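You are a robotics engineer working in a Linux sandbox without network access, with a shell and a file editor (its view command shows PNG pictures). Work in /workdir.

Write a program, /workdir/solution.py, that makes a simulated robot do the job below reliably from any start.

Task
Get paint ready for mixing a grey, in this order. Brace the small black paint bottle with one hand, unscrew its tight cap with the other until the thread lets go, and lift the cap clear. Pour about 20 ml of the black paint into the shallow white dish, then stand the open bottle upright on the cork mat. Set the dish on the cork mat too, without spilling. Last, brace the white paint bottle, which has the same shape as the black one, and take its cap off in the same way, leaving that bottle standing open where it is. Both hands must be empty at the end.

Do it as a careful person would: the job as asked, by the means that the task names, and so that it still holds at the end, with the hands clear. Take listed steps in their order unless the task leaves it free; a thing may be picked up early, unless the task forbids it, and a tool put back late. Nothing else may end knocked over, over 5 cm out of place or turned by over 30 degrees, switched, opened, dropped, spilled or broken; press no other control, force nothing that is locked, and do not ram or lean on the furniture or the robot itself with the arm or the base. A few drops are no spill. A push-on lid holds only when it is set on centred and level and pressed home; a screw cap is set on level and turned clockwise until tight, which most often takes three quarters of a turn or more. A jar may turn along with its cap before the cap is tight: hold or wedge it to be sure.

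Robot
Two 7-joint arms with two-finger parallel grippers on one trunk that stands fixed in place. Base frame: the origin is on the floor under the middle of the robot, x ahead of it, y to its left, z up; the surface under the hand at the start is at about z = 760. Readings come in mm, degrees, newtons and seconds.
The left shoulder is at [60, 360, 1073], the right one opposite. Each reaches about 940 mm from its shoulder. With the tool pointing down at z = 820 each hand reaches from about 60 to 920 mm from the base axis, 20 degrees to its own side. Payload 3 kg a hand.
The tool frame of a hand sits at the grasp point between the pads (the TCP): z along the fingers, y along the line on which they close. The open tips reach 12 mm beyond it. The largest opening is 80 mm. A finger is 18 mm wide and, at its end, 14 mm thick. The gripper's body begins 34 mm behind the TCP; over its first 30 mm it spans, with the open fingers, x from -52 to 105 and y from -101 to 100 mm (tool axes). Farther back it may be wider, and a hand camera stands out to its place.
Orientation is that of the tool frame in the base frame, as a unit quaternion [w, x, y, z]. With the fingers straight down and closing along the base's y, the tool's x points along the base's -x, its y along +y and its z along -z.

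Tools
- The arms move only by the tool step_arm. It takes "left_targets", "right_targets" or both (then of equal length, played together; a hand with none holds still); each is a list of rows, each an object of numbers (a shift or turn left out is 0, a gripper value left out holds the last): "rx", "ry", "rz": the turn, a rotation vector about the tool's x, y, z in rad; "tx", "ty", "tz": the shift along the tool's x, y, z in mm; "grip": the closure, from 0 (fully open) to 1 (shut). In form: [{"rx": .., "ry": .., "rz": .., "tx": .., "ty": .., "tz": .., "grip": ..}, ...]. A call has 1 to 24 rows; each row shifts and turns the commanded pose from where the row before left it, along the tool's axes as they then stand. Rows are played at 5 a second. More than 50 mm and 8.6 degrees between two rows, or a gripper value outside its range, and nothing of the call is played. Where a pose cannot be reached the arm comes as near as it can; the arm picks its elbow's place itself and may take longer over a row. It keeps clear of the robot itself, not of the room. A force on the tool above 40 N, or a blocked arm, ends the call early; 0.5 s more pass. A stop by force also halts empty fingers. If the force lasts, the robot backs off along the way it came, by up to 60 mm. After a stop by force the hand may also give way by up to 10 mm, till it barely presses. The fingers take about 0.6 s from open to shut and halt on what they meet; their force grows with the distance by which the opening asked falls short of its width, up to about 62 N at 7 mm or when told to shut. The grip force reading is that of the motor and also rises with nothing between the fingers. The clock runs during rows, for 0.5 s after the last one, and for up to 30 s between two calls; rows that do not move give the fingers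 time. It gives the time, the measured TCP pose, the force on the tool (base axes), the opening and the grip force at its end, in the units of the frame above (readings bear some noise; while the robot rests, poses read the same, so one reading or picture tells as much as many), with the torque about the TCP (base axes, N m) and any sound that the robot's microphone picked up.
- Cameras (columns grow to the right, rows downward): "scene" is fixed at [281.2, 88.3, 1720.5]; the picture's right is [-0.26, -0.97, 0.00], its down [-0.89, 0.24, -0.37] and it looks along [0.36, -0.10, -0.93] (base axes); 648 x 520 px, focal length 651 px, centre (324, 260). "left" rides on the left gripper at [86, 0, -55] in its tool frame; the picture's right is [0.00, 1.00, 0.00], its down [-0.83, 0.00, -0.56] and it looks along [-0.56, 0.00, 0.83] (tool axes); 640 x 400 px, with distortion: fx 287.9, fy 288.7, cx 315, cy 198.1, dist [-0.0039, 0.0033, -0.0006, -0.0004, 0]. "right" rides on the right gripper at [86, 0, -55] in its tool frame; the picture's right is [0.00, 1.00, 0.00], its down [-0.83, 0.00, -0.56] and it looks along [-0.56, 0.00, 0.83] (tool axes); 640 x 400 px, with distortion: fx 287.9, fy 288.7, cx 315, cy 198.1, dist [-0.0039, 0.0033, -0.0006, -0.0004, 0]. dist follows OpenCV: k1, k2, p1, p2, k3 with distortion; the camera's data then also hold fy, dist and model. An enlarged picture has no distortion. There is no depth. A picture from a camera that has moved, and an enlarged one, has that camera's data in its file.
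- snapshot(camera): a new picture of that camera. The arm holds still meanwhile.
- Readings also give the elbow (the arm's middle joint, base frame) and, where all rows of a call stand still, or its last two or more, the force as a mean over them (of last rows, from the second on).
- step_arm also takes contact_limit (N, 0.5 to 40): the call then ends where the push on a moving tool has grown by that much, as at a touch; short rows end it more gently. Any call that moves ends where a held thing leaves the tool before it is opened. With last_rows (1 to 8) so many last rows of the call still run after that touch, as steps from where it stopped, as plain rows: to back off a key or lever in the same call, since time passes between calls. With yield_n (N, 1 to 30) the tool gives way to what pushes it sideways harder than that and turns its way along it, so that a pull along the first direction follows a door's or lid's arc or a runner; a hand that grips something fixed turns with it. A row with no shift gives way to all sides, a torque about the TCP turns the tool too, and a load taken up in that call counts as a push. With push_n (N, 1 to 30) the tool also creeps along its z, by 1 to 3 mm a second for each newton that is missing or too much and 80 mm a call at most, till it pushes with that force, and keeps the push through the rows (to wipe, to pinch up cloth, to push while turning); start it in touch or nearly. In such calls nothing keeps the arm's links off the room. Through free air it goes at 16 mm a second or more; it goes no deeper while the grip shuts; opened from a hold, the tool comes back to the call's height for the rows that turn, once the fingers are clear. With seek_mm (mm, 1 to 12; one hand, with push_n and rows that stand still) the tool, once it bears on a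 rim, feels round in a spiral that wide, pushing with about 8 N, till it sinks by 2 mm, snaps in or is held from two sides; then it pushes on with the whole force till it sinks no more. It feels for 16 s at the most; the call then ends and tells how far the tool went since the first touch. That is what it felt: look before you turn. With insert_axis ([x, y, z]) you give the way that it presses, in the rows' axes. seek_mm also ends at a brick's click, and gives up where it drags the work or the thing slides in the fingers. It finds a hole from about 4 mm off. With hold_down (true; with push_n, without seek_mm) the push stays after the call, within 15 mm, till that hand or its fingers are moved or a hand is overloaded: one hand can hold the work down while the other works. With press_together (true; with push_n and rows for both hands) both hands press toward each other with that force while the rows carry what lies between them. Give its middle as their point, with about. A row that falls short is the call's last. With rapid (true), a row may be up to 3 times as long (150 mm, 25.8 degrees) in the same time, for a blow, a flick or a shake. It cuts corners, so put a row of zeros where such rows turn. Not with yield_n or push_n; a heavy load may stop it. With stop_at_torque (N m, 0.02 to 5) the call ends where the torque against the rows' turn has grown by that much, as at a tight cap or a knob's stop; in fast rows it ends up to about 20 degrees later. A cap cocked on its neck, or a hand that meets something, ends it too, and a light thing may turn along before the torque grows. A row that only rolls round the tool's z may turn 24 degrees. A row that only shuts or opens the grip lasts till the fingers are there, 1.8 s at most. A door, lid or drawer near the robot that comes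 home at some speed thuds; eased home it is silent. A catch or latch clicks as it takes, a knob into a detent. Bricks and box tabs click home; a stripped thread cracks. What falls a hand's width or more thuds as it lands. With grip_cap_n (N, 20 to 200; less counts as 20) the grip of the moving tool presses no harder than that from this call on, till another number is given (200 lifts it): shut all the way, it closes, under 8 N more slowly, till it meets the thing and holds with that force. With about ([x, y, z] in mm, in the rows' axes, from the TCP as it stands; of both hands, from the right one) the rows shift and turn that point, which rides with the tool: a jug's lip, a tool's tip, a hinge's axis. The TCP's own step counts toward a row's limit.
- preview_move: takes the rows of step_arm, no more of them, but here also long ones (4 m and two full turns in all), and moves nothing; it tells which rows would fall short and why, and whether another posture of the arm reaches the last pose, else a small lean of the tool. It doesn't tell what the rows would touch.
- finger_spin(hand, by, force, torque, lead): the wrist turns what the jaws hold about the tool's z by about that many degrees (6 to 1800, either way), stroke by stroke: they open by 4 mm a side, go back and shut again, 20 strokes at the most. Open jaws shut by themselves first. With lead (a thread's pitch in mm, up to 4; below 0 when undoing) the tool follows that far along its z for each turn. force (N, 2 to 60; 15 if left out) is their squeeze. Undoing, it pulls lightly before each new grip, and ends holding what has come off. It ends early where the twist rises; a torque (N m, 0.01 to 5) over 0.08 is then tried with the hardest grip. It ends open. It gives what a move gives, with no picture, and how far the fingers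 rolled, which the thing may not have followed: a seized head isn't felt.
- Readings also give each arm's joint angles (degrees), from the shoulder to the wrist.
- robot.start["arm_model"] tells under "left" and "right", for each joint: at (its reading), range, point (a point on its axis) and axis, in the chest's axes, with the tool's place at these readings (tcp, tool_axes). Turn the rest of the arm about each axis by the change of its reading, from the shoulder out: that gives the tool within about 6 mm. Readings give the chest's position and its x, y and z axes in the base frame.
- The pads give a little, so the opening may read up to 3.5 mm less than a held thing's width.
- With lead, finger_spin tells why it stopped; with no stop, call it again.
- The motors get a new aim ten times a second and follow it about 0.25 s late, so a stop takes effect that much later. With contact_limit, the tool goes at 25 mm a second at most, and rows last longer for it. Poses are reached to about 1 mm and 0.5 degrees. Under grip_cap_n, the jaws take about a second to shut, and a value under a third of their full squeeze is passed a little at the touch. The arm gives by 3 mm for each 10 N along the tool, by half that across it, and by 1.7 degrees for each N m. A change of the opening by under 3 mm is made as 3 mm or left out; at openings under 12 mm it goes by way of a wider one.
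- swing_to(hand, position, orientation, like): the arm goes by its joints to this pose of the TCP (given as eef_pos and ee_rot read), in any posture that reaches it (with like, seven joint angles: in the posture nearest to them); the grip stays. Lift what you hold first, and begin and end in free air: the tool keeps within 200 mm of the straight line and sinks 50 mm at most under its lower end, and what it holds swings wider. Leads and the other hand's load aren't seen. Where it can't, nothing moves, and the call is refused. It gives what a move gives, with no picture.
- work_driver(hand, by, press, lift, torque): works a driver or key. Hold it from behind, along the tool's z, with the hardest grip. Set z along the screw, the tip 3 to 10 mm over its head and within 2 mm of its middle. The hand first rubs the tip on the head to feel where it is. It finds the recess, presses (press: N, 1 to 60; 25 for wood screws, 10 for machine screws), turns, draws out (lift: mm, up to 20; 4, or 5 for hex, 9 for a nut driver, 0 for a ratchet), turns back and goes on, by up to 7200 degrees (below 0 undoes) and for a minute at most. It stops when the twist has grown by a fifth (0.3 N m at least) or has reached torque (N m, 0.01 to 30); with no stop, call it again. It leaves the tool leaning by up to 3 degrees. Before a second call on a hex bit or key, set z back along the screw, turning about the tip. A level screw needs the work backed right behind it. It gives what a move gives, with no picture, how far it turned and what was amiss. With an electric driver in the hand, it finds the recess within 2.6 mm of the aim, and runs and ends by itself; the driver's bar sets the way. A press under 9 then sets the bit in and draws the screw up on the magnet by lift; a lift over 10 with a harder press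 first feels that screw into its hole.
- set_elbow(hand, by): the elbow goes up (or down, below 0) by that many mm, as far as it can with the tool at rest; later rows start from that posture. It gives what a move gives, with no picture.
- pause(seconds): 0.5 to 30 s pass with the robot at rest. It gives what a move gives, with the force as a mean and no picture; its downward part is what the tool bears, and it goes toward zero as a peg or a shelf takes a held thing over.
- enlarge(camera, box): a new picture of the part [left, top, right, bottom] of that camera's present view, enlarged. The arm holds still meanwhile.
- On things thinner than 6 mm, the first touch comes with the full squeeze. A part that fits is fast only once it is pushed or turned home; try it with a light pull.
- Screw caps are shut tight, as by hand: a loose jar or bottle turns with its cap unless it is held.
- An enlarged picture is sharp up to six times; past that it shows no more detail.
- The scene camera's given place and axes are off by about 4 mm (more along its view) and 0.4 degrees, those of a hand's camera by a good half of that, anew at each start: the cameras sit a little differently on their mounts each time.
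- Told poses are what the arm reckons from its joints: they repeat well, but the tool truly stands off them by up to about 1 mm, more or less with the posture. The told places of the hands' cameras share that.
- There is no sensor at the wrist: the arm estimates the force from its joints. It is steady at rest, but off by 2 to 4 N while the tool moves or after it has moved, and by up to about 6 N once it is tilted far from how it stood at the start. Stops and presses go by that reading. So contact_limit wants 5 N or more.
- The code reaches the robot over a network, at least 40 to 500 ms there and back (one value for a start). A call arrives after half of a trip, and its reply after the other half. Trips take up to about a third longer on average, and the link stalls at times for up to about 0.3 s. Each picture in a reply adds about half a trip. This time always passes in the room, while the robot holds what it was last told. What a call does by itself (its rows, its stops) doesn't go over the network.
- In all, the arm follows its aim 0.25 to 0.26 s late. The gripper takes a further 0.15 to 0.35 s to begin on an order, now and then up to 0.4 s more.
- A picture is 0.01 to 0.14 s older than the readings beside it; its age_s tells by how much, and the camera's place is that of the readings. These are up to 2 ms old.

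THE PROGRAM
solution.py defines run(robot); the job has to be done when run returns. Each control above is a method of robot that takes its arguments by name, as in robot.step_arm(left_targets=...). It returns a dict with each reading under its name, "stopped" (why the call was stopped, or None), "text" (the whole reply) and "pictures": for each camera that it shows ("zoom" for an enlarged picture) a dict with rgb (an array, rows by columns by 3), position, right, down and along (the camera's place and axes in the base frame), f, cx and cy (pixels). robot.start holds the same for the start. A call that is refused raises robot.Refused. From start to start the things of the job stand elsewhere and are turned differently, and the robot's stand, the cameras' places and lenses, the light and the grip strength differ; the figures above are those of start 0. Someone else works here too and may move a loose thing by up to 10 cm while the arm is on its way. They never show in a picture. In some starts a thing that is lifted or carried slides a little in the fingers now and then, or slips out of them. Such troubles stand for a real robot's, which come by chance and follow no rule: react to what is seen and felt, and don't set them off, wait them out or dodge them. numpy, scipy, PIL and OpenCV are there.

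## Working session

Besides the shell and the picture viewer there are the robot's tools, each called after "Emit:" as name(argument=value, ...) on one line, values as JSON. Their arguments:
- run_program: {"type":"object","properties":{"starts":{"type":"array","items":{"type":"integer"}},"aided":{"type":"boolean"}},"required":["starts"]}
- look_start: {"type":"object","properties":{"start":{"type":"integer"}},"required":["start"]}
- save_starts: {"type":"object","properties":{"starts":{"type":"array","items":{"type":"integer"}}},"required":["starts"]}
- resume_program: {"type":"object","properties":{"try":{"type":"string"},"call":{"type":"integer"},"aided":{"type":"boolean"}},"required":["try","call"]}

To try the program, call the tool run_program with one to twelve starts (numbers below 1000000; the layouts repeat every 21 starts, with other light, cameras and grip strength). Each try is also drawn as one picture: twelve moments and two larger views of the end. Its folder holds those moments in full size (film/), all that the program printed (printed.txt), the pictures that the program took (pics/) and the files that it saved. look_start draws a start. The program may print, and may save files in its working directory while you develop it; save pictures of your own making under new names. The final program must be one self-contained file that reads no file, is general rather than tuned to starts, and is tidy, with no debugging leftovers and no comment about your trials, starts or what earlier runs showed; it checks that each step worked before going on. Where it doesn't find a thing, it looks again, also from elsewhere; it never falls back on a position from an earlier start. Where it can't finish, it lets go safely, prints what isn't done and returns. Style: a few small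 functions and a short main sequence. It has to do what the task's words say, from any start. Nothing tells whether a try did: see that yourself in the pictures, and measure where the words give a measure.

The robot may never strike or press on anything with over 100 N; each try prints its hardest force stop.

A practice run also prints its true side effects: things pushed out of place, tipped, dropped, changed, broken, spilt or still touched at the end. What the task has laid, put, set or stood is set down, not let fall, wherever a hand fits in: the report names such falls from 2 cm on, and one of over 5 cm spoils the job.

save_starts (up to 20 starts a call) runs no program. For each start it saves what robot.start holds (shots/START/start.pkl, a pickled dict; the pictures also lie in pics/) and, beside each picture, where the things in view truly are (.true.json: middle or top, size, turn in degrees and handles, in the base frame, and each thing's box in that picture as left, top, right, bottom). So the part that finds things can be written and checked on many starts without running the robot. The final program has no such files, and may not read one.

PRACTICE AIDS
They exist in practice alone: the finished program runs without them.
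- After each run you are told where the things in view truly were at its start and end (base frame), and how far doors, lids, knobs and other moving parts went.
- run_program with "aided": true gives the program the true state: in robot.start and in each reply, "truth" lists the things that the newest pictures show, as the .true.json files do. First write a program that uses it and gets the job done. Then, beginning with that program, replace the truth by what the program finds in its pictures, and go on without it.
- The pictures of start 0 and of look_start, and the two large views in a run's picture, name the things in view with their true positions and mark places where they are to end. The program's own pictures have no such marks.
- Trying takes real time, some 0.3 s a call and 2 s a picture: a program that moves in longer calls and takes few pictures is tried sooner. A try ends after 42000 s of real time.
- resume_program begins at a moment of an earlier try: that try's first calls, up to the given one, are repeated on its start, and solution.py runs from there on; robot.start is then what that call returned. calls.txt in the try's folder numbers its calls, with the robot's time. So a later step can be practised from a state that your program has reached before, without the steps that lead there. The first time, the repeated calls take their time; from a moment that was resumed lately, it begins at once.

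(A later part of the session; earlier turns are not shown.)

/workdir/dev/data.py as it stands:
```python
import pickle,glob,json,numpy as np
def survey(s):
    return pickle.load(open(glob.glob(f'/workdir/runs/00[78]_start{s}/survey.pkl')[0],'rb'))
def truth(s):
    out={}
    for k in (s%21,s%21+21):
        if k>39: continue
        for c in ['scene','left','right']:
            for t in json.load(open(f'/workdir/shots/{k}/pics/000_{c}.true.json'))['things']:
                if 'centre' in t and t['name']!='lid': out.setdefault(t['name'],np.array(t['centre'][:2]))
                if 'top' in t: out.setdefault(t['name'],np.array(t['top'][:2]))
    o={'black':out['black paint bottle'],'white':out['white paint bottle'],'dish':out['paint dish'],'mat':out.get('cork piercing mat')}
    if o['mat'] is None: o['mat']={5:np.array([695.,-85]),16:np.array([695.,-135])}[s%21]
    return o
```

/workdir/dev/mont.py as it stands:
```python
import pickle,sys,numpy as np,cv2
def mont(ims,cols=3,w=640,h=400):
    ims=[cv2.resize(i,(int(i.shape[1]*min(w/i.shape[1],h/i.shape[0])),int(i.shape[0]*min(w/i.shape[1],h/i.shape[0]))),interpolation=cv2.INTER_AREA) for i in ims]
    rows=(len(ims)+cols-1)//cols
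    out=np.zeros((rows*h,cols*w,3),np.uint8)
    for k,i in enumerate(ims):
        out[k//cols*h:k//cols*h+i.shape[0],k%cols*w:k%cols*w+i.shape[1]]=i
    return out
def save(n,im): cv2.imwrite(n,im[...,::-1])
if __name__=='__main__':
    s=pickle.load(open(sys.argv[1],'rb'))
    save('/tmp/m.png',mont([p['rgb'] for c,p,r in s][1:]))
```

Emit:
run_program(starts=[63,64,65,66,67,68,70,71,72,73,74,79])

```text
start 63: the program ran to its end; ended at 313 s after 226 calls; force stops 0; side effects: none; picture: runs/017_start63/film.png
truly, at the start (base frame, mm): black paint bottle middle [657.0, 270.0, 808.0], turned 141.0 degrees; paint dish middle [598.0, 156.0, 773.0], turned 6.0 degrees; cork piercing mat top [745.0, -35.0, 768.0], turned 90.0 degrees; white paint bottle middle [579.0, -191.0, 808.0], turned 122.0 degrees; lid middle [657.0, 270.0, 852.0], turned 141.0 degrees; lid middle [579.0, -191.0, 852.0], turned 122.0 degrees; black lacing cord middle [710.0, 296.0, 761.0]; mask cut-out middle [745.0, 395.0, 761.0], turned -180.0 degrees; awl middle [767.0, 258.0, 767.0], turned -93.0 degrees; punch lever middle [743.0, 130.0, 826.0], turned to -0.0 degrees (shut 0.0, open 24.0); rinse jar middle [869.0, 435.0, 813.0], turned 90.0 degrees; lid middle [871.0, -136.0, 818.0], turned -120.0 degrees; lever punch middle [752.0, 130.0, 782.0], turned 90.0 degrees; blank tag middle [785.0, -350.0, 761.0], turned 90.0 degrees; plastic card middle [886.0, 351.0, 767.0], turned 90.0 degrees; cork piercing mat middle [745.0, -35.0, 764.0], turned 90.0 degrees
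truly, at the end (base frame, mm): black paint bottle middle [749.0, -94.0, 816.0], turned 105.0 degrees; paint dish middle [738.0, -3.0, 781.0], turned -16.0 degrees; cork piercing mat top [745.0, -35.0, 768.0], turned 90.0 degrees; white paint bottle middle [579.0, -192.0, 808.0], turned 123.0 degrees; water spray trigger middle [750.0, -589.0, 940.0], turned to -0.0 degrees (shut 0.0, open 20.0); lid middle [554.0, 331.0, 768.0], turned 95.0 degrees; marker pen cap middle [492.0, 738.0, 877.0], turned 90.0 degrees; marker pen cap middle [477.0, 752.0, 877.0], turned 90.0 degrees; masking tape middle [640.0, -560.0, 773.0], turned 90.0 degrees; lid middle [622.0, -288.0, 768.0], turned 71.0 degrees; marker pen middle [492.0, 738.0, 827.0], turned 90.0 degrees; water spray middle [750.0, -620.0, 873.0], turned -90.0 degrees; marker pen middle [477.0, 752.0, 827.0], turned 90.0 degrees; sponge middle [750.0, -500.0, 776.0]; black lacing cord middle [710.0, 296.0, 761.0]
truly, parts that move: punch lever turns from 0 (shut) to 24 (open) degrees: -0 at the start, -0 to -0 on the way, -0 at the end; binder clip handle turns from 0 (shut) to 32 (open) degrees: -0 at the start, -0 to -0 on the way, -0 at the end; water spray trigger turns from 0 (shut) to 20 (open) degrees: -0 at the start, -0 to -0 on the way, -0 at the end; punch pin slides from 0 (shut) to 6 (open) mm: -0 at the start, -0 to -0 on the way, -0 at the end
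Planning anew: the cork mat moved
calls 226 time 312.3

start 64: the program ran to its end; ended at 354 s after 224 calls; force stops 0; side effects: none; picture: runs/017_start64/film.png
truly, at the start (base frame, mm): black paint bottle middle [598.0, -86.0, 808.0], turned -137.0 degrees; paint dish middle [468.0, -205.0, 773.0], turned -63.0 degrees; cork piercing mat top [745.0, -85.0, 768.0], turned 90.0 degrees; white paint bottle middle [458.0, -42.0, 808.0], turned 64.0 degrees; lid middle [458.0, -42.0, 852.0], turned 64.0 degrees; punch lever middle [743.0, 80.0, 826.0], turned to -0.0 degrees (shut 0.0, open 24.0); lid middle [598.0, -86.0, 852.0], turned -137.0 degrees; black lacing cord middle [710.0, 245.0, 761.0]; lever punch middle [752.0, 80.0, 782.0], turned 90.0 degrees; punch pin middle [793.0, 80.0, 787.0], slid to -0.0 (shut 0.0, open 6.0); awl middle [768.0, 208.0, 767.0], turned -93.0 degrees; water spray trigger middle [750.0, -639.0, 940.0], turned to -0.0 degrees (shut 0.0, open 20.0); mask cut-out middle [745.0, 345.0, 761.0], turned -180.0 degrees; masking tape middle [640.0, -610.0, 773.0], turned 90.0 degrees; cork piercing mat middle [745.0, -85.0, 764.0], turned 90.0 degrees; blank tag middle [785.0, -400.0, 761.0], turned 90.0 degrees
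truly, at the end (base frame, mm): black paint bottle middle [732.0, -150.0, 816.0], turned -146.0 degrees; paint dish middle [748.0, -41.0, 781.0], turned -81.0 degrees; cork piercing mat top [745.0, -85.0, 768.0], turned 90.0 degrees; white paint bottle middle [457.0, -41.0, 808.0], turned 64.0 degrees; marker pen cap middle [492.0, 688.0, 877.0], turned 90.0 degrees; marker pen cap middle [477.0, 702.0, 877.0], turned 90.0 degrees; water spray trigger middle [750.0, -639.0, 940.0], turned to -0.0 degrees (shut 0.0, open 20.0); lid middle [542.0, 270.0, 768.0], turned 30.0 degrees; marker pen middle [492.0, 688.0, 827.0], turned 90.0 degrees; marker pen middle [477.0, 702.0, 827.0], turned 90.0 degrees; pen pot middle [500.0, 710.0, 809.0], turned 90.0 degrees; masking tape middle [640.0, -610.0, 773.0], turned 90.0 degrees; ball of twine middle [630.0, 700.0, 795.0], turned 90.0 degrees
truly, parts that move: punch lever turns from 0 (shut) to 24 (open) degrees: -0 at the start, -0 to -0 on the way, -0 at the end; punch pin slides from 0 (shut) to 6 (open) mm: -0 at the start, -0 to -0 on the way, -0 at the end; water spray trigger turns from 0 (shut) to 20 (open) degrees: -0 at the start, -0 to -0 on the way, -0 at the end; binder clip handle turns from 0 (shut) to 32 (open) degrees: -0 at the start, -0 to -0 on the way, -0 at the end
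calls 224 time 353.1

start 65: the program ran to its end; ended at 461 s after 287 calls; force stops 0; side effects: none; picture: runs/017_start65/film.png
truly, at the start (base frame, mm): black paint bottle middle [590.0, 173.0, 808.0], turned 128.0 degrees; paint dish middle [399.0, -150.0, 773.0], turned 87.0 degrees; cork piercing mat top [695.0, -135.0, 768.0], turned 90.0 degrees; white paint bottle middle [578.0, -272.0, 808.0], turned 59.0 degrees; lid middle [590.0, 173.0, 852.0], turned 128.0 degrees; lid middle [578.0, -272.0, 852.0], turned 59.0 degrees; black lacing cord middle [660.0, 195.0, 761.0]; mask cut-out middle [695.0, 295.0, 761.0], turned -180.0 degrees; awl middle [718.0, 158.0, 767.0], turned -93.0 degrees; punch lever middle [693.0, 30.0, 826.0], turned to -0.0 degrees (shut 0.0, open 24.0); rinse jar middle [820.0, 334.0, 813.0], turned 90.0 degrees; plastic card middle [836.0, 251.0, 767.0], turned 90.0 degrees; punch pin middle [743.0, 30.0, 787.0], slid to -0.0 (shut 0.0, open 6.0); paint palette middle [850.0, 226.0, 765.0], turned 90.0 degrees; long eyelash yarn middle [843.0, 179.0, 761.0]; lever punch middle [702.0, 30.0, 782.0], turned 90.0 degrees
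truly, at the end (base frame, mm): black paint bottle middle [675.0, -194.0, 816.0], turned 119.0 degrees; paint dish middle [691.0, -95.0, 781.0], turned 104.0 degrees; cork piercing mat top [695.0, -135.0, 768.0], turned 90.0 degrees; white paint bottle middle [577.0, -273.0, 808.0], turned 63.0 degrees; marker pen cap middle [442.0, 638.0, 877.0], turned 90.0 degrees; marker pen cap middle [427.0, 652.0, 877.0], turned 90.0 degrees; lid middle [543.0, -401.0, 768.0], turned -1.0 degrees; marker pen middle [442.0, 638.0, 827.0], turned 90.0 degrees; marker pen middle [427.0, 652.0, 827.0], turned 90.0 degrees; water spray trigger middle [700.0, -689.0, 940.0], turned to -0.0 degrees (shut 0.0, open 20.0); pen pot middle [450.0, 660.0, 809.0], turned 90.0 degrees; ball of twine middle [580.0, 650.0, 795.0], turned 90.0 degrees; masking tape middle [590.0, -660.0, 773.0], turned 90.0 degrees; mask cut-out middle [695.0, 295.0, 761.0], turned -180.0 degrees; sponge middle [700.0, -600.0, 776.0]; blank tag middle [735.0, -450.0, 761.0], turned 90.0 degrees
truly, parts that move: punch lever turns from 0 (shut) to 24 (open) degrees: -0 at the start, -0 to -0 on the way, -0 at the end; punch pin slides from 0 (shut) to 6 (open) mm: -0 at the start, -0 to -0 on the way, -0 at the end; binder clip handle turns from 0 (shut) to 32 (open) degrees: -0 at the start, -0 to -0 on the way, -0 at the end; water spray trigger turns from 0 (shut) to 20 (open) degrees: -0 at the start, -0 to -0 on the way, -0 at the end
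Planning anew: the black bottle slipped out
calls 287 time 460.2

start 66: the program ran to its end; ended at 399 s after 258 calls; force stops 0; side effects: none; picture: runs/017_start66/film.png
truly, at the start (base frame, mm): black paint bottle middle [396.0, 264.0, 808.0], turned 161.0 degrees; paint dish middle [403.0, 179.0, 773.0], turned -179.0 degrees; cork piercing mat top [695.0, -85.0, 768.0], turned 90.0 degrees; white paint bottle middle [602.0, -242.0, 808.0], turned 104.0 degrees; lid middle [602.0, -242.0, 852.0], turned 104.0 degrees; lid middle [396.0, 264.0, 852.0], turned 161.0 degrees; black lacing cord middle [660.0, 246.0, 761.0]; punch lever middle [693.0, 80.0, 826.0], turned to -0.0 degrees (shut 0.0, open 24.0); awl middle [717.0, 208.0, 767.0], turned -93.0 degrees; lid middle [821.0, -186.0, 818.0], turned -120.0 degrees; mask cut-out middle [695.0, 345.0, 761.0], turned -180.0 degrees; cork piercing mat middle [695.0, -85.0, 764.0], turned 90.0 degrees; medium jar middle [821.0, -186.0, 790.0], turned -120.0 degrees; lever punch middle [702.0, 80.0, 782.0], turned 90.0 degrees; blank tag middle [735.0, -400.0, 761.0], turned 90.0 degrees; rinse jar middle [819.0, 385.0, 813.0], turned 90.0 degrees
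truly, at the end (base frame, mm): black paint bottle middle [681.0, -28.0, 816.0], turned -179.0 degrees; paint dish middle [706.0, -126.0, 781.0], turned 131.0 degrees; cork piercing mat top [695.0, -85.0, 768.0], turned 90.0 degrees; white paint bottle middle [602.0, -242.0, 808.0], turned 104.0 degrees; lid middle [497.0, -440.0, 768.0], turned 53.0 degrees; marker pen cap middle [442.0, 688.0, 877.0], turned 90.0 degrees; water spray trigger middle [700.0, -639.0, 940.0], turned to -0.0 degrees (shut 0.0, open 20.0); marker pen cap middle [427.0, 702.0, 877.0], turned 90.0 degrees; marker pen middle [442.0, 688.0, 827.0], turned 90.0 degrees; masking tape middle [590.0, -610.0, 773.0], turned 90.0 degrees; marker pen middle [427.0, 702.0, 827.0], turned 90.0 degrees; pen pot middle [450.0, 710.0, 809.0], turned 90.0 degrees; sponge middle [700.0, -550.0, 776.0]; mask cut-out middle [695.0, 345.0, 761.0], turned -180.0 degrees; water spray middle [700.0, -670.0, 873.0], turned -90.0 degrees; ball of twine middle [580.0, 700.0, 795.0], turned 90.0 degrees
truly, parts that move: punch lever turns from 0 (shut) to 24 (open) degrees: -0 at the start, -0 to -0 on the way, -0 at the end; water spray trigger turns from 0 (shut) to 20 (open) degrees: -0 at the start, -0 to -0 on the way, -0 at the end; binder clip handle turns from 0 (shut) to 32 (open) degrees: -0 at the start, -0 to -0 on the way, -0 at the end; punch pin slides from 0 (shut) to 6 (open) mm: -0 at the start, -0 to -0 on the way, -0 at the end
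Planning anew: the cork mat moved
calls 258 time 398.3

start 67: the program ran to its end; ended at 357 s after 223 calls; force stops 0; side effects: none; picture: runs/017_start67/film.png
truly, at the start (base frame, mm): black paint bottle middle [399.0, 246.0, 808.0], turned 83.0 degrees; paint dish middle [467.0, 103.0, 773.0], turned -83.0 degrees; cork piercing mat top [695.0, -35.0, 768.0], turned 90.0 degrees; white paint bottle middle [399.0, -30.0, 808.0], turned 117.0 degrees; lid middle [399.0, 246.0, 852.0], turned 83.0 degrees; lid middle [399.0, -30.0, 852.0], turned 117.0 degrees; black lacing cord middle [660.0, 296.0, 761.0]; cork piercing mat middle [695.0, -35.0, 764.0], turned 90.0 degrees; punch lever middle [693.0, 130.0, 826.0], turned to -0.0 degrees (shut 0.0, open 24.0); mask cut-out middle [695.0, 395.0, 761.0], turned -180.0 degrees; awl middle [717.0, 258.0, 767.0], turned -93.0 degrees; lever punch middle [702.0, 130.0, 782.0], turned 90.0 degrees; lid middle [821.0, -136.0, 818.0], turned -120.0 degrees; medium jar middle [821.0, -136.0, 790.0], turned -120.0 degrees
truly, at the end (base frame, mm): black paint bottle middle [681.0, -106.0, 816.0], turned 155.0 degrees; paint dish middle [697.0, -15.0, 781.0], turned -71.0 degrees; cork piercing mat top [695.0, -35.0, 768.0], turned 90.0 degrees; white paint bottle middle [399.0, -29.0, 808.0], turned 115.0 degrees; water spray trigger middle [700.0, -589.0, 940.0], turned to -0.0 degrees (shut 0.0, open 20.0); masking tape middle [590.0, -560.0, 773.0], turned 90.0 degrees; marker pen cap middle [442.0, 738.0, 877.0], turned 90.0 degrees; marker pen cap middle [427.0, 752.0, 877.0], turned 90.0 degrees; water spray middle [700.0, -620.0, 873.0], turned -90.0 degrees; sponge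 middle [700.0, -500.0, 776.0]; mask cut-out middle [695.0, 395.0, 761.0], turned -180.0 degrees; black lacing cord middle [660.0, 296.0, 761.0]; marker pen middle [442.0, 738.0, 827.0], turned 90.0 degrees; marker pen middle [427.0, 752.0, 827.0], turned 90.0 degrees; binder clip handle middle [758.0, -436.0, 775.0], turned to -0.0 degrees (shut 0.0, open 32.0)
truly, parts that move: punch lever turns from 0 (shut) to 24 (open) degrees: -0 at the start, -0 to -0 on the way, -0 at the end; binder clip handle turns from 0 (shut) to 32 (open) degrees: -0 at the start, -0 to -0 on the way, -0 at the end; water spray trigger turns from 0 (shut) to 20 (open) degrees: -0 at the start, -0 to -0 on the way, -0 at the end; punch pin slides from 0 (shut) to 6 (open) mm: -0 at the start, -0 to -0 on the way, -0 at the end
calls 223 time 355.9

start 68: the program ran to its end; ended at 368 s after 214 calls; force stops 0; side effects: none; picture: runs/017_start68/film.png
truly, at the start (base frame, mm): black paint bottle middle [571.0, -43.0, 808.0], turned 119.0 degrees; paint dish middle [535.0, 270.0, 773.0], turned -52.0 degrees; cork piercing mat top [745.0, -35.0, 768.0], turned 90.0 degrees; white paint bottle middle [571.0, -210.0, 808.0], turned 167.0 degrees; lid middle [571.0, -210.0, 852.0], turned 167.0 degrees; lid middle [571.0, -43.0, 852.0], turned 119.0 degrees; punch lever middle [743.0, 130.0, 826.0], turned to -0.0 degrees (shut 0.0, open 24.0); black lacing cord middle [710.0, 295.0, 761.0]; lever punch middle [752.0, 130.0, 782.0], turned 90.0 degrees; awl middle [768.0, 258.0, 767.0], turned -93.0 degrees; punch pin middle [793.0, 130.0, 787.0], slid to -0.0 (shut 0.0, open 6.0); mask cut-out middle [745.0, 395.0, 761.0], turned -180.0 degrees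; blank tag middle [785.0, -350.0, 761.0], turned 90.0 degrees; cork piercing mat middle [745.0, -35.0, 764.0], turned 90.0 degrees; lid middle [871.0, -137.0, 818.0], turned -120.0 degrees; masking tape middle [640.0, -560.0, 773.0], turned 90.0 degrees
truly, at the end (base frame, mm): black paint bottle middle [731.0, 20.0, 816.0], turned 166.0 degrees; paint dish middle [744.0, -80.0, 781.0], turned -103.0 degrees; cork piercing mat top [745.0, -35.0, 768.0], turned 90.0 degrees; white paint bottle middle [571.0, -211.0, 808.0], turned 169.0 degrees; water spray trigger middle [750.0, -589.0, 940.0], turned to -0.0 degrees (shut 0.0, open 20.0); lid middle [600.0, -379.0, 768.0], turned 68.0 degrees; marker pen cap middle [492.0, 738.0, 877.0], turned 90.0 degrees; marker pen cap middle [477.0, 752.0, 877.0], turned 90.0 degrees; masking tape middle [640.0, -560.0, 773.0], turned 90.0 degrees; marker pen middle [492.0, 738.0, 827.0], turned 90.0 degrees; water spray middle [750.0, -620.0, 873.0], turned -90.0 degrees; marker pen middle [477.0, 752.0, 827.0], turned 90.0 degrees; sponge middle [750.0, -500.0, 776.0]; black lacing cord middle [710.0, 295.0, 761.0]
truly, parts that move: punch lever turns from 0 (shut) to 24 (open) degrees: -0 at the start, -0 to -0 on the way, -0 at the end; punch pin slides from 0 (shut) to 6 (open) mm: -0 at the start, -0 to -0 on the way, -0 at the end; binder clip handle turns from 0 (shut) to 32 (open) degrees: -0 at the start, -0 to -0 on the way, -0 at the end; water spray trigger turns from 0 (shut) to 20 (open) degrees: -0 at the start, -0 to -0 on the way, -0 at the end
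calls 214 time 366.9

start 70: the program ran to its end; ended at 783 s after 464 calls; force stops 0; side effects: none; picture: runs/017_start70/film.png
truly, at the start (base frame, mm): black paint bottle middle [429.0, 310.0, 808.0], turned -144.0 degrees; paint dish middle [467.0, -35.0, 773.0], turned 139.0 degrees; cork piercing mat top [745.0, -85.0, 768.0], turned 90.0 degrees; white paint bottle middle [456.0, -262.0, 808.0], turned -71.0 degrees; lid middle [456.0, -262.0, 852.0], turned -71.0 degrees; lid middle [429.0, 310.0, 852.0], turned -144.0 degrees; cork piercing mat middle [745.0, -85.0, 764.0], turned 90.0 degrees; black lacing cord middle [710.0, 246.0, 761.0]; lid middle [871.0, -186.0, 818.0], turned -120.0 degrees; punch lever middle [743.0, 80.0, 826.0], turned to -0.0 degrees (shut 0.0, open 24.0); blank tag middle [785.0, -400.0, 761.0], turned 90.0 degrees; medium jar middle [871.0, -186.0, 790.0], turned -120.0 degrees; mask cut-out middle [745.0, 345.0, 761.0], turned -180.0 degrees; awl middle [767.0, 208.0, 767.0], turned -93.0 degrees
truly, at the end (base frame, mm): black paint bottle middle [750.0, -149.0, 816.0], turned 169.0 degrees; paint dish middle [745.0, -59.0, 781.0], turned 154.0 degrees; cork piercing mat top [745.0, -85.0, 768.0], turned 90.0 degrees; white paint bottle middle [456.0, -262.0, 808.0], turned -71.0 degrees; lid middle [456.0, -262.0, 852.0], turned -71.0 degrees; marker pen cap middle [492.0, 688.0, 877.0], turned 90.0 degrees; marker pen cap middle [477.0, 702.0, 877.0], turned 90.0 degrees; lid middle [504.0, 362.0, 768.0], turned 178.0 degrees; water spray trigger middle [750.0, -639.0, 940.0], turned to -0.0 degrees (shut 0.0, open 20.0); marker pen middle [492.0, 688.0, 827.0], turned 90.0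 degrees; marker pen middle [477.0, 702.0, 827.0], turned 90.0 degrees; masking tape middle [640.0, -610.0, 773.0], turned 90.0 degrees; pen pot middle [500.0, 710.0, 809.0], turned 90.0 degrees
truly, parts that move: punch lever turns from 0 (shut) to 24 (open) degrees: -0 at the start, -0 to -0 on the way, -0 at the end; binder clip handle turns from 0 (shut) to 32 (open) degrees: -0 at the start, -0 to -0 on the way, -0 at the end; water spray trigger turns from 0 (shut) to 20 (open) degrees: -0 at the start, -0 to -0 on the way, -0 at the end; punch pin slides from 0 (shut) to 6 (open) mm: -0 at the start, -0 to -0 on the way, -0 at the end
Planning anew: the dish slipped out
Planning anew: the dish was not found
Planning anew: the dish was not found
Planning anew: the dish was not found
Planning anew: the dish was not found
Planning anew: the dish was not found
Planning anew: the dish was not found
Planning anew: the dish was not found
Planning anew: the dish was not found
Planning anew: the dish was not found
Planning anew: the dish was not found
Planning anew: the dish was not found
Planning anew: the dish was not found
Planning anew: the dish was not found
Planning anew: the dish was not found
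Planning anew: the dish was not found
Planning anew: the dish was not found
Planning anew: the dish was not found
Planning anew: the dish was not found
Not done: uncap the white bottle; leave the white bottle standing
calls 464 time 782.5

start 71: the program ran to its end; ended at 373 s after 242 calls; force stops 0; side effects: none; picture: runs/017_start71/film.png
truly, at the start (base frame, mm): black paint bottle middle [620.0, 168.0, 808.0], turned 107.0 degrees; paint dish middle [554.0, 23.0, 773.0], turned 140.0 degrees; cork piercing mat top [795.0, -35.0, 768.0], turned 90.0 degrees; white paint bottle middle [699.0, -297.0, 808.0], turned 90.0 degrees; lid middle [620.0, 168.0, 852.0], turned 107.0 degrees; lid middle [699.0, -297.0, 852.0], turned 90.0 degrees; punch lever middle [793.0, 130.0, 826.0], turned to -0.0 degrees (shut 0.0, open 24.0); black lacing cord middle [760.0, 296.0, 761.0]; lever punch middle [802.0, 130.0, 782.0], turned 90.0 degrees; awl middle [817.0, 258.0, 767.0], turned -93.0 degrees; cork piercing mat middle [795.0, -35.0, 764.0], turned 90.0 degrees; mask cut-out middle [795.0, 395.0, 761.0], turned -180.0 degrees
truly, at the end (base frame, mm): black paint bottle middle [780.0, -103.0, 816.0], turned 162.0 degrees; paint dish middle [791.0, -11.0, 781.0], turned 139.0 degrees; cork piercing mat top [795.0, -35.0, 768.0], turned 90.0 degrees; white paint bottle middle [699.0, -296.0, 808.0], turned 90.0 degrees; marker pen cap middle [542.0, 738.0, 877.0], turned 90.0 degrees; lid middle [497.0, 233.0, 768.0], turned 65.0 degrees; marker pen cap middle [527.0, 752.0, 877.0], turned 90.0 degrees; water spray trigger middle [800.0, -589.0, 940.0], turned to -0.0 degrees (shut 0.0, open 20.0); masking tape middle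 [690.0, -560.0, 773.0], turned 90.0 degrees; marker pen middle [542.0, 738.0, 827.0], turned 90.0 degrees; marker pen middle [527.0, 752.0, 827.0], turned 90.0 degrees
truly, parts that move: punch lever turns from 0 (shut) to 24 (open) degrees: -0 at the start, -0 to -0 on the way, -0 at the end; water spray trigger turns from 0 (shut) to 20 (open) degrees: -0 at the start, -0 to -0 on the way, -0 at the end; binder clip handle turns from 0 (shut) to 32 (open) degrees: -0 at the start, -0 to -0 on the way, -0 at the end; punch pin slides from 0 (shut) to 6 (open) mm: -0 at the start, -0 to -0 on the way, -0 at the end
calls 242 time 372.6

start 72: the program ran to its end; ended at 350 s after 229 calls; force stops 0; side effects: none; picture: runs/017_start72/film.png
truly, at the start (base frame, mm): black paint bottle middle [504.0, 248.0, 808.0], turned -84.0 degrees; paint dish middle [506.0, -113.0, 773.0], turned 21.0 degrees; cork piercing mat top [795.0, -135.0, 768.0], turned 90.0 degrees; white paint bottle middle [720.0, -289.0, 808.0], turned 39.0 degrees; lid middle [504.0, 248.0, 852.0], turned -84.0 degrees; lid middle [720.0, -289.0, 852.0], turned 39.0 degrees; black lacing cord middle [760.0, 195.0, 761.0]; punch lever middle [793.0, 30.0, 826.0], turned to -0.0 degrees (shut 0.0, open 24.0)
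truly, at the end (base frame, mm): black paint bottle middle [783.0, -191.0, 816.0], turned -120.0 degrees; paint dish middle [794.0, -104.0, 781.0], turned 6.0 degrees; cork piercing mat top [795.0, -135.0, 768.0], turned 90.0 degrees; white paint bottle middle [721.0, -289.0, 808.0], turned 43.0 degrees; marker pen cap middle [542.0, 638.0, 877.0], turned 90.0 degrees; marker pen cap middle [527.0, 652.0, 877.0], turned 90.0 degrees; marker pen middle [542.0, 638.0, 827.0], turned 90.0 degrees; marker pen middle [527.0, 652.0, 827.0], turned 90.0 degrees; pen pot middle [550.0, 660.0, 809.0], turned 90.0 degrees; lid middle [599.0, 208.0, 768.0], turned -129.0 degrees; ball of twine middle [680.0, 650.0, 795.0], turned 90.0 degrees
truly, parts that move: punch lever turns from 0 (shut) to 24 (open) degrees: -0 at the start, -0 to -0 on the way, -0 at the end; binder clip handle turns from 0 (shut) to 32 (open) degrees: -0 at the start, -0 to -0 on the way, -0 at the end; punch pin slides from 0 (shut) to 6 (open) mm: -0 at the start, -0 to -0 on the way, -0 at the end; water spray trigger turns from 0 (shut) to 20 (open) degrees: -0 at the start, -0 to -0 on the way, -0 at the end
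calls 229 time 349.9

start 73: the program ran to its end; ended at 366 s after 245 calls; force stops 0; side effects: none; picture: runs/017_start73/film.png
truly, at the start (base frame, mm): black paint bottle middle [600.0, -24.0, 808.0], turned -178.0 degrees; paint dish middle [454.0, 27.0, 773.0], turned 50.0 degrees; cork piercing mat top [695.0, -35.0, 768.0], turned 90.0 degrees; white paint bottle middle [577.0, -242.0, 808.0], turned 120.0 degrees; punch lever middle [693.0, 130.0, 826.0], turned to -0.0 degrees (shut 0.0, open 24.0); lid middle [600.0, -24.0, 852.0], turned -178.0 degrees; lid middle [577.0, -242.0, 852.0], turned 120.0 degrees; punch pin middle [743.0, 130.0, 787.0], slid to -0.0 (shut 0.0, open 6.0); water spray trigger middle [700.0, -589.0, 940.0], turned to -0.0 degrees (shut 0.0, open 20.0); lever punch middle [702.0, 130.0, 782.0], turned 90.0 degrees; awl middle [717.0, 258.0, 767.0], turned -93.0 degrees; black lacing cord middle [660.0, 296.0, 761.0]; cork piercing mat middle [695.0, -35.0, 764.0], turned 90.0 degrees; sponge middle [700.0, -500.0, 776.0]; masking tape middle [590.0, -560.0, 773.0], turned 90.0 degrees; blank tag middle [735.0, -350.0, 761.0], turned 90.0 degrees
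truly, at the end (base frame, mm): black paint bottle middle [687.0, 30.0, 816.0], turned -176.0 degrees; paint dish middle [692.0, -77.0, 781.0], turned 43.0 degrees; cork piercing mat top [695.0, -35.0, 768.0], turned 90.0 degrees; white paint bottle middle [576.0, -242.0, 808.0], turned 120.0 degrees; water spray trigger middle [700.0, -589.0, 940.0], turned to -0.0 degrees (shut 0.0, open 20.0); lid middle [556.0, -351.0, 768.0], turned 41.0 degrees; masking tape middle [590.0, -560.0, 773.0], turned 90.0 degrees; marker pen cap middle [442.0, 738.0, 877.0], turned 90.0 degrees; marker pen cap middle [427.0, 752.0, 877.0], turned 90.0 degrees; water spray middle [700.0, -620.0, 873.0], turned -90.0 degrees; lid middle [507.0, 218.0, 768.0], turned 166.0 degrees; sponge middle [700.0, -500.0, 776.0]; mask cut-out middle [695.0, 395.0, 761.0], turned -180.0 degrees; black lacing cord middle [660.0, 296.0, 761.0]; marker pen middle [442.0, 738.0, 827.0], turned 90.0 degrees; marker pen middle [427.0, 752.0, 827.0], turned 90.0 degrees
truly, parts that move: punch lever turns from 0 (shut) to 24 (open) degrees: -0 at the start, -0 to -0 on the way, -0 at the end; punch pin slides from 0 (shut) to 6 (open) mm: -0 at the start, -0 to -0 on the way, -0 at the end; water spray trigger turns from 0 (shut) to 20 (open) degrees: -0 at the start, -0 to -0 on the way, -0 at the end; binder clip handle turns from 0 (shut) to 32 (open) degrees: -0 at the start, -0 to -0 on the way, -0 at the end
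calls 245 time 365.4

start 74: the program ran to its end; ended at 411 s after 296 calls; force stops 0; side effects: none; picture: runs/017_start74/film.png
truly, at the start (base frame, mm): black paint bottle middle [546.0, 103.0, 808.0], turned 103.0 degrees; paint dish middle [400.0, 146.0, 773.0], turned 87.0 degrees; cork piercing mat top [695.0, -35.0, 768.0], turned 90.0 degrees; white paint bottle middle [383.0, -62.0, 808.0], turned 80.0 degrees; lid middle [546.0, 103.0, 852.0], turned 103.0 degrees; lid middle [383.0, -62.0, 852.0], turned 80.0 degrees; lid middle [821.0, -136.0, 818.0], turned -120.0 degrees; cork piercing mat middle [695.0, -35.0, 764.0], turned 90.0 degrees; medium jar middle [821.0, -136.0, 790.0], turned -120.0 degrees; blank tag middle [735.0, -350.0, 761.0], turned 90.0 degrees; punch lever middle [693.0, 130.0, 826.0], turned to -0.0 degrees (shut 0.0, open 24.0); shallow paint pot middle [857.0, -169.0, 768.0], turned 90.0 degrees; black lacing cord middle [660.0, 296.0, 761.0]; brick stencil middle [863.0, -108.0, 760.0], its own corners [[916.0, -160.0, 760.0], [937.0, -110.0, 760.0], [810.0, -56.0, 760.0], [789.0, -106.0, 760.0]], 100% lying open; small glue bottle middle [888.0, -191.0, 768.0], turned 159.0 degrees; binder clip handle middle [758.0, -436.0, 775.0], turned to -0.0 degrees (shut 0.0, open 32.0)
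truly, at the end (base frame, mm): black paint bottle middle [685.0, -95.0, 816.0], turned 93.0 degrees; paint dish middle [696.0, -21.0, 781.0], turned 74.0 degrees; cork piercing mat top [695.0, -35.0, 768.0], turned 90.0 degrees; white paint bottle middle [382.0, -61.0, 808.0], turned 80.0 degrees; water spray trigger middle [700.0, -589.0, 940.0], turned to -0.0 degrees (shut 0.0, open 20.0); masking tape middle [590.0, -560.0, 773.0], turned 90.0 degrees; marker pen cap middle [442.0, 738.0, 877.0], turned 90.0 degrees; marker pen cap middle [427.0, 752.0, 877.0], turned 90.0 degrees; water spray middle [700.0, -620.0, 873.0], turned -90.0 degrees; sponge middle [700.0, -500.0, 776.0]; mask cut-out middle [695.0, 395.0, 761.0], turned -180.0 degrees; black lacing cord middle [660.0, 296.0, 761.0]; lid middle [580.0, 210.0, 768.0], turned 70.0 degrees; marker pen middle [442.0, 738.0, 827.0], turned 90.0 degrees; marker pen middle [427.0, 752.0, 827.0], turned 90.0 degrees; binder clip handle middle [758.0, -436.0, 775.0], turned to -0.0 degrees (shut 0.0, open 32.0)
truly, parts that move: punch lever turns from 0 (shut) to 24 (open) degrees: -0 at the start, -0 to -0 on the way, -0 at the end; binder clip handle turns from 0 (shut) to 32 (open) degrees: -0 at the start, -0 to -0 on the way, -0 at the end; water spray trigger turns from 0 (shut) to 20 (open) degrees: -0 at the start, -0 to -0 on the way, -0 at the end; punch pin slides from 0 (shut) to 6 (open) mm: -0 at the start, -0 to -0 on the way, -0 at the end
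Planning anew: the cork mat moved
Planning anew: the cork mat moved
Planning anew: the cork mat moved
Planning anew: the cork mat moved
calls 296 time 410.3

start 79: the program ran to its end; ended at 378 s after 249 calls; force stops 0; side effects: none; picture: runs/017_start79/film.png
truly, at the start (base frame, mm): black paint bottle middle [457.0, 144.0, 808.0], turned -137.0 degrees; paint dish middle [547.0, 2.0, 773.0], turned 156.0 degrees; cork piercing mat top [695.0, -135.0, 768.0], turned 90.0 degrees; white paint bottle middle [590.0, -327.0, 808.0], turned 99.0 degrees; lid middle [457.0, 144.0, 852.0], turned -137.0 degrees; lid middle [590.0, -327.0, 852.0], turned 99.0 degrees; punch lever middle [693.0, 30.0, 826.0], turned to -0.0 degrees (shut 0.0, open 24.0); black lacing cord middle [660.0, 195.0, 761.0]; awl middle [718.0, 158.0, 767.0], turned -93.0 degrees; mask cut-out middle [695.0, 295.0, 761.0], turned -180.0 degrees; lever punch middle [702.0, 30.0, 782.0], turned 90.0 degrees; punch pin middle [743.0, 30.0, 787.0], slid to -0.0 (shut 0.0, open 6.0); cork piercing mat middle [695.0, -135.0, 764.0], turned 90.0 degrees; lid middle [821.0, -237.0, 818.0], turned -120.0 degrees; blank tag middle [735.0, -450.0, 761.0], turned 90.0 degrees; medium jar middle [821.0, -237.0, 790.0], turned -120.0 degrees
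truly, at the end (base frame, mm): black paint bottle middle [689.0, -194.0, 816.0], turned -105.0 degrees; paint dish middle [691.0, -104.0, 781.0], turned 139.0 degrees; cork piercing mat top [695.0, -135.0, 768.0], turned 90.0 degrees; white paint bottle middle [591.0, -327.0, 808.0], turned 99.0 degrees; marker pen cap middle [442.0, 638.0, 877.0], turned 90.0 degrees; marker pen cap middle [427.0, 652.0, 877.0], turned 90.0 degrees; lid middle [563.0, -463.0, 768.0], turned 53.0 degrees; marker pen middle [442.0, 638.0, 827.0], turned 90.0 degrees; marker pen middle [427.0, 652.0, 827.0], turned 90.0 degrees; water spray trigger middle [700.0, -689.0, 940.0], turned to -0.0 degrees (shut 0.0, open 20.0); pen pot middle [450.0, 660.0, 809.0], turned 90.0 degrees; ball of twine middle [580.0, 650.0, 795.0], turned 90.0 degrees; masking tape middle [590.0, -660.0, 773.0], turned 90.0 degrees; sponge middle [700.0, -600.0, 776.0]; mask cut-out middle [695.0, 295.0, 761.0], turned -180.0 degrees; blank tag middle [735.0, -450.0, 761.0], turned 90.0 degrees
truly, parts that move: punch lever turns from 0 (shut) to 24 (open) degrees: -0 at the start, -0 to -0 on the way, -0 at the end; punch pin slides from 0 (shut) to 6 (open) mm: -0 at the start, -0 to -0 on the way, -0 at the end; binder clip handle turns from 0 (shut) to 32 (open) degrees: -0 at the start, -0 to -0 on the way, -0 at the end; water spray trigger turns from 0 (shut) to 20 (open) degrees: -0 at the start, -0 to -0 on the way, -0 at the end
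calls 249 time 377.5
```

```bash
cd /workdir/dev; export OMP_NUM_THREADS=1; python rep.py 017 2>&1 | cut -c1-330; cat sh.py; cat lib.py | head -40
```

```text
63 8.8@90 20.6@94 | low 813 775 821 793 776 | stand 1 F 6.8  ['Retry the cork mat moved']
64 7.3@90 16.6@95 19.2@96 | low 775 821 793 775 | stand 0 F 4.3  
65 15.8@90 16.1@92 21.0@94 | low 831 775 834 815 823 794 775 | stand 3 F 7.2  ['Lost the black bottle slipped out']
66 16.1@90 16.9@92 22.4@93 | low 775 813 823 794 775 | stand 0 F 6.3  ['Retry the cork mat moved']
67 11.1@90 20.6@94 | low 776 821 799 799 813 775 813 | stand 1 F 7.1  
68 11.1@90 20.6@94 | low 775 821 794 775 | stand 0 F 5.2  
70 10.0@90 8.4@94 16.1@99 21.6@100 | low 776 814 822 | stand 1 F 7.3 ['stopped in row 12 (right hand): the held thing left the tool; the comm'] ['Lost the dish slipped out', 'Lost the dish was not found', 'Lost the dish was not found', 'Lost the dish was not found', 'Lost the dish was not found', 'Lost the dish was not found', '
71 8.3@90 16.6@95 19.6@96 | low 775 821 793 890 841 813 775 813 | stand 1 F 8.0  
72 9.9@90 16.6@94 19.6@96 | low 774 821 793 813 775 813 | stand 1 F 5.7  
73 8.0@90 15.8@95 19.6@97 | low 831 776 831 823 793 775 | stand 1 F 7.5  
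74 8.0@90 16.9@95 20.4@96 | low 775 821 799 799 830 775 | stand 0 F 4.2  ['Retry the cork mat moved', 'Retry the cork mat moved', 'Retry the cork mat moved', 'Retry the cork mat moved']
79 10.3@90 15.8@94 22.0@96 | low 775 813 823 793 776 | stand 0 F 5.7  
from lib import *
import pickle,warnings,glob
warnings.simplefilter('ignore')
def shots(run):
    d=glob.glob('/workdir/runs/'+run)[0]
    out={}
    for s in pickle.load(open(d+'/shots.pkl','rb')):
        s['picture']['rgb']=cv2.imdecode(s['jpg'],1); out[s['n']]=s
    return out
def vw(s):
    v=View(s['picture'],s['err'].get(s['camera'],np.zeros(3)),s['cover']); v.sort(s['tone'].get(s['camera'],v.bench_tone())); return v
THINGS={'black bottle':Bottle('b',-1),'white bottle':Bottle('w'),'dish':Dish('d'),'cork mat':Mat('m')}
def draw(s,marks=True,label=''):
    im=s['picture']['rgb'].copy()
    if marks:
        v=vw(s)
        for n,f in s['frames'].items():
            for h in HANDS:
                if s['held'][h]==n: f=s['aim'][h]@np.linalg.inv(s['grip'][h])
            if f is None: continue
            for part in THINGS[n].parts:
                P=apply(f,part)
                if ((P-v.place)@v.axes[2]).min()>20:
                    for x,y in v.project(v.outline(P)[0]): cv2.circle(im,(int(round(x)),int(round(y))),1,(0,255,0),-1)
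    cv2.putText(im,'%d %s %s'%(s['n'],s['camera'][0],label),(5,20),0,.7,(0,255,255),2)
    return im
if __name__=='__main__':
    S=shots(sys.argv[1]); ns=[n for n in eval(sys.argv[2]) if n in S]
    if len(sys.argv)>3: ns=[n for n in ns if S[n]['camera'][0] in sys.argv[3]]
    c=2 if len(ns)<5 else 3 if len(ns)<10 else 4
    save('/tmp/m.png',mont([draw(S[n],len(sys.argv)<5) for n in ns],c,*((640,400) if c==2 else (480,300) if c==3 else (400,250))))
import glob,sys
for f in sorted(glob.glob('/workdir/src/*.py')): exec(compile(open(f).read(),f,'exec'))
from data import *
from mont import mont,save
def cover_of(r):
    out=[]
    for h in HANDS:
        out+=[np.c_[spheres(h,r[h+'_joint angles'],fingers(r[h+'_finger_gap']))]]
    return np.concatenate(out)
def views_of(s):
    sv=survey(s)
    err={c:mount_error([p for cc,p,r in sv if cc==c]) for c in HANDS}; err['scene']=np.zeros(3)
    vs=[(c,View(p,err[c],cover_of(r))) for c,p,r in sv]
    for c in err:
        b=np.nanmedian([v.bench_tone() for cc,v in vs if cc==c],0)
        for cc,v in vs:
            if cc==c: v.sort(b); v.cam=c
    return [v for c,v in vs]
```

```bash
cd /workdir; n=$(grep -n "dish slipped" runs/017_start70/log.txt | cut -d: -f1); sed -n "$((n-16)),$((n+16))p" runs/017_start70/log.txt | cut -c1-250; echo; n=$(grep -n "bottle slipped" runs/017_start65/log.txt | cut -d: -f1); sed -n "$((n-16)),$((n+3))p" runs/017_start65/log.txt | cut -c1-250
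```

```text
[155 261s] plan dish to_mat (148, 'right pitch 63 cost 969 [[467.0, -34.0, 760.0, -30.0], [467.0, -34.0, 778.0, -30.0], [623.0, -44.0, 778.0, -16.0], [742.0, -57.0, 778.0, -13.0], [742.0, -57.0, 768.0, -13.0]]') cpu 2.3
[156 267s]    step_arm r 3  0.7875 [470.2, -433.2, 1115.9] F [0.4, 2.0, -1.0] gap 16.8 q [-3.0, -11.0, -17.0, 123.0, 19.0, 91.0, -26.0]  
[157 270s]    swing_to r 0   [504.5, -284.5, 977.0] F [0.7, -0.4, -1.8] gap 16.8 q [12.0, 2.0, 4.0, 130.0, -18.0, 70.0, 3.0]  
[158 272s]    swing_to r 0   [410.2, -2.2, 915.4] F [0.3, 1.8, -1.5] gap 16.8 q [-10.0, 14.0, 62.0, 136.0, -56.0, 49.0, 34.0]  
[161 272s] look  dish {'bl': [742.5, -145.1, 768.0], 'wh': [456.2, -261.4, 760.0], 'di': [466.0, -34.1, 760.0], 'co': [746.0, -85.5, 760.0]} cpu 0.1
[162 276s]    step_arm r 6   [408.8, -2.2, 825.3] F [1.6, 1.1, -2.0] gap 16.8 q [1.0, 29.0, 49.0, 133.0, -74.0, 50.0, 48.0]  
[165 276s] look  dish {'bl': [742.5, -145.1, 768.0], 'wh': [456.2, -261.4, 760.0], 'di': [466.0, -34.3, 760.0], 'co': [746.0, -85.5, 760.0]} cpu 0.1
[166 278s]    step_arm r 4   [426.7, -12.3, 785.2] F [1.0, 2.0, -1.8] gap 16.8 q [2.0, 36.0, 45.0, 130.0, -82.0, 50.0, 51.0]  
[169 278s] look {'bl': [742.5, -145.1, 768.0], 'wh': [456.2, -261.4, 760.0], 'di': [466.0, -34.3, 760.0], 'co': [746.0, -85.5, 760.0]} cpu 0.1
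[170 282s]    step_arm r 3  1.0 [427.0, -12.6, 785.5] F [1.5, 1.8, -1.4] gap 2.1 q [2.0, 36.0, 45.0, 130.0, -82.0, 50.0, 51.0]  
[170 282s] take dish   cpu 0.3
[171 286s]    step_arm r 19   [589.2, -32.7, 803.5] F [0.8, 2.4, -2.6] gap 1.8 q [-4.0, 42.0, 39.0, 114.0, -85.0, 42.0, 22.0]  
[172 286s] check_grip   cpu 0.1
[173 290s]    step_arm r 12   [697.7, -47.4, 803.9] F [0.5, 2.7, 0.0] gap 0.0 q [-4.0, 53.0, 38.0, 96.0, -81.0, 42.0, 4.0] stopped in row 12 (right hand): the held thing left the tool; the commanded pose is now the measured one 
[174 291s]    step_arm r 3  0.7875 [697.6, -47.6, 803.9] F [0.7, 2.3, -1.1] gap 17.1 q [-4.0, 53.0, 38.0, 96.0, -81.0, 42.0, 4.0]  
[174 291s] let_go   cpu 0.0
[174 291s] RECOVER Lost the dish slipped out
[175 294s]    step_arm r 8   [677.6, -42.8, 934.1] F [2.6, 0.8, -1.8] gap 17.1 q [-12.0, 38.0, 47.0, 104.0, -68.0, 47.0, -4.0]  
[176 296s]    swing_to r 0   [610.7, -348.0, 985.4] F [0.8, -1.1, -1.5] gap 17.1 q [-7.0, 13.0, 15.0, 114.0, -24.0, 69.0, -15.0]  
[177 299s]    swing_to r 0   [470.9, -433.1, 1116.3] F [0.2, 1.3, 0.1] gap 17.1 q [-3.0, -11.0, -17.0, 123.0, 19.0, 91.0, -26.0]  
[178 301s]    step_arm r 3  0.0 [470.4, -433.1, 1116.2] F [1.0, 1.4, 0.7] gap 80.1 q [-3.0, -11.0, -17.0, 123.0, 19.0, 91.0, -26.0]  
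[179 304s]    swing_to r 0   [513.6, -32.6, 1106.5] F [1.7, 0.3, -0.3] gap 80.1 q [15.0, 12.0, 20.0, 96.0, 6.0, 90.0, 34.0]  
[181 307s]    swing_to r 0   [662.1, -276.4, 1077.7] F [0.8, -0.7, -1.0] gap 80.1 q [4.0, 31.0, 5.0, 72.0, -2.0, 105.0, 10.0]  
[183 310s]    swing_to r 0   [492.5, -416.9, 1118.2] F [1.2, 2.0, -0.2] gap 80.1 q [-3.0, -7.0, -13.0, 118.0, 19.0, 93.0, -23.0]  
[185 313s]    step_arm l 3  0.0 [470.5, 433.7, 1116.4] F [1.2, 0.1, -1.8] gap 80.1 q [-2.0, -11.0, -17.0, 123.0, 19.0, 91.0, -26.0]  
[186 315s]    swing_to l 0   [509.0, 39.4, 1075.6] F [1.4, 2.1, 0.5] gap 80.1 q [22.0, 10.0, 10.0, 104.0, 8.0, 82.0, 31.0]  
[188 318s]    swing_to l 0   [658.7, 286.3, 1045.9] F [0.8, 0.5, -2.1] gap 80.1 q [7.0, 29.0, -0.0, 79.0, 1.0, 98.0, 7.0]  
[190 321s]    swing_to l 0   [487.3, 432.6, 1108.6] F [2.1, -1.7, -0.6] gap 80.1 q [1.0, -7.0, -20.0, 120.0, 20.0, 92.0, -26.0]  
[191 321s] RECOVER Lost the dish was not found
[192 325s]    swing_to r 0   [469.6, -433.6, 1115.7] F [0.5, 1.6, -0.9] gap 80.1 q [-5.0, -11.0, -15.0, 123.0, 19.0, 91.0, -26.0]  
[193 327s]    swing_to l 0   [470.9, 433.8, 1115.7] F [3.3, -1.6, 0.3] gap 80.1 q [1.0, -11.0, -20.0, 123.0, 19.0, 91.0, -26.0]  
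[194 329s]    step_arm r 3  0.0 [470.0, -433.5, 1115.9] F [0.4, 1.4, -0.5] gap 80.1 q [-5.0, -11.0, -15.0, 123.0, 19.0, 91.0, -26.0]  
[195 332s]    swing_to r 0   [505.1, -62.1, 1099.1] F [0.3, -0.2, 0.2] gap 80.1 q [3.0, 6.0, 27.0, 106.0, 10.0, 83.0, 28.0]  

[72 130s]    step_arm r 8   [471.3, 29.7, 903.9] F [1.1, 0.0, 0.0] gap 38.4 q [76.0, 20.0, -38.0, 127.0, 64.0, 44.0, 64.0]  
[73 132s]    swing_to r 0   [542.9, -178.4, 1011.9] F [1.5, -0.5, 0.6] gap 38.4 q [38.0, 4.0, -29.0, 125.0, 42.0, 68.0, 19.0]  
[74 134s]    swing_to r 0   [470.5, -433.6, 1116.0] F [0.9, 0.4, 0.6] gap 38.4 q [-2.0, -11.0, -17.0, 123.0, 19.0, 91.0, -26.0]  
[77 134s] look {'bl': [589.5, 174.0, 760.0], 'wh': [578.2, -271.8, 760.0], 'di': [399.2, -149.0, 760.0], 'co': [695.4, -135.2, 760.0]} cpu 0.1
[77 134s] plan black bottle to_pour (0, None) cpu 1.0
[77 134s] plan black bottle to_pour (0, None) cpu 0.9
[77 134s] plan black bottle to_pour (0, None) cpu 1.0
[77 134s] plan black bottle to_pour (0, None) cpu 0.9
[77 134s] plan black bottle to_pour (0, None) cpu 0.9
[77 134s] plan black bottle to_pour (0, None) cpu 0.9
[77 134s] plan black bottle to_middle (100, 'left pitch 8 cost 1374 [[563.0, 120.0, 760.0, -95.0], [563.0, 120.0, 778.0, -95.0], [545.0, 58.0, 778.0, -82.0], [527.0, -5.0, 778.0, -80.0], [527.0, -5.0, 760.0, -80.0]]') cpu 0.6
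[77 134s] plan black bottle to_pour (9, 'right pitch 18 cost 2111 [[527.0, -5.0, 760.0, -80.0], [527.0, -5.0, 778.0, -80.0], [498.0, -82.0, 778.0, -88.0], [409.0, -62.0, 778.0, -97.0], [409.0, -62.0, 778.0, -97.0]]') cpu 2.7
[77 134s] take black bottle   cpu 0.0
[78 146s]    step_arm l 10   [526.0, -5.0, 831.6] F [-0.7, 2.5, 6.7] gap 25.6 q [47.0, 38.0, -23.0, 128.0, 127.0, 82.0, 22.0]  
[79 149s]    step_arm l 3  0.0 [525.6, -5.2, 831.5] F [0.5, 0.9, 1.3] gap 80.0 q [47.0, 38.0, -23.0, 128.0, 127.0, 82.0, 22.0]  
[79 149s] let_go   cpu 0.0
[79 149s] RECOVER Lost the black bottle slipped out
[80 151s]    step_arm l 9   [516.9, 54.1, 950.4] F [-1.2, -0.4, -0.9] gap 80.0 q [46.0, 16.0, -29.0, 139.0, 114.0, 77.0, 28.0]  
[81 154s]    swing_to l 0   [519.4, 190.3, 1047.3] F [-0.4, -0.7, -1.1] gap 80.0 q [26.0, 2.0, -28.0, 131.0, 67.0, 84.0, 1.0]  
[82 156s]    swing_to l 0   [470.0, 433.0, 1116.4] F [0.5, -1.1, 0.5] gap 80.0 q [-0.0, -11.0, -19.0, 123.0, 19.0, 91.0, -26.0]  
```

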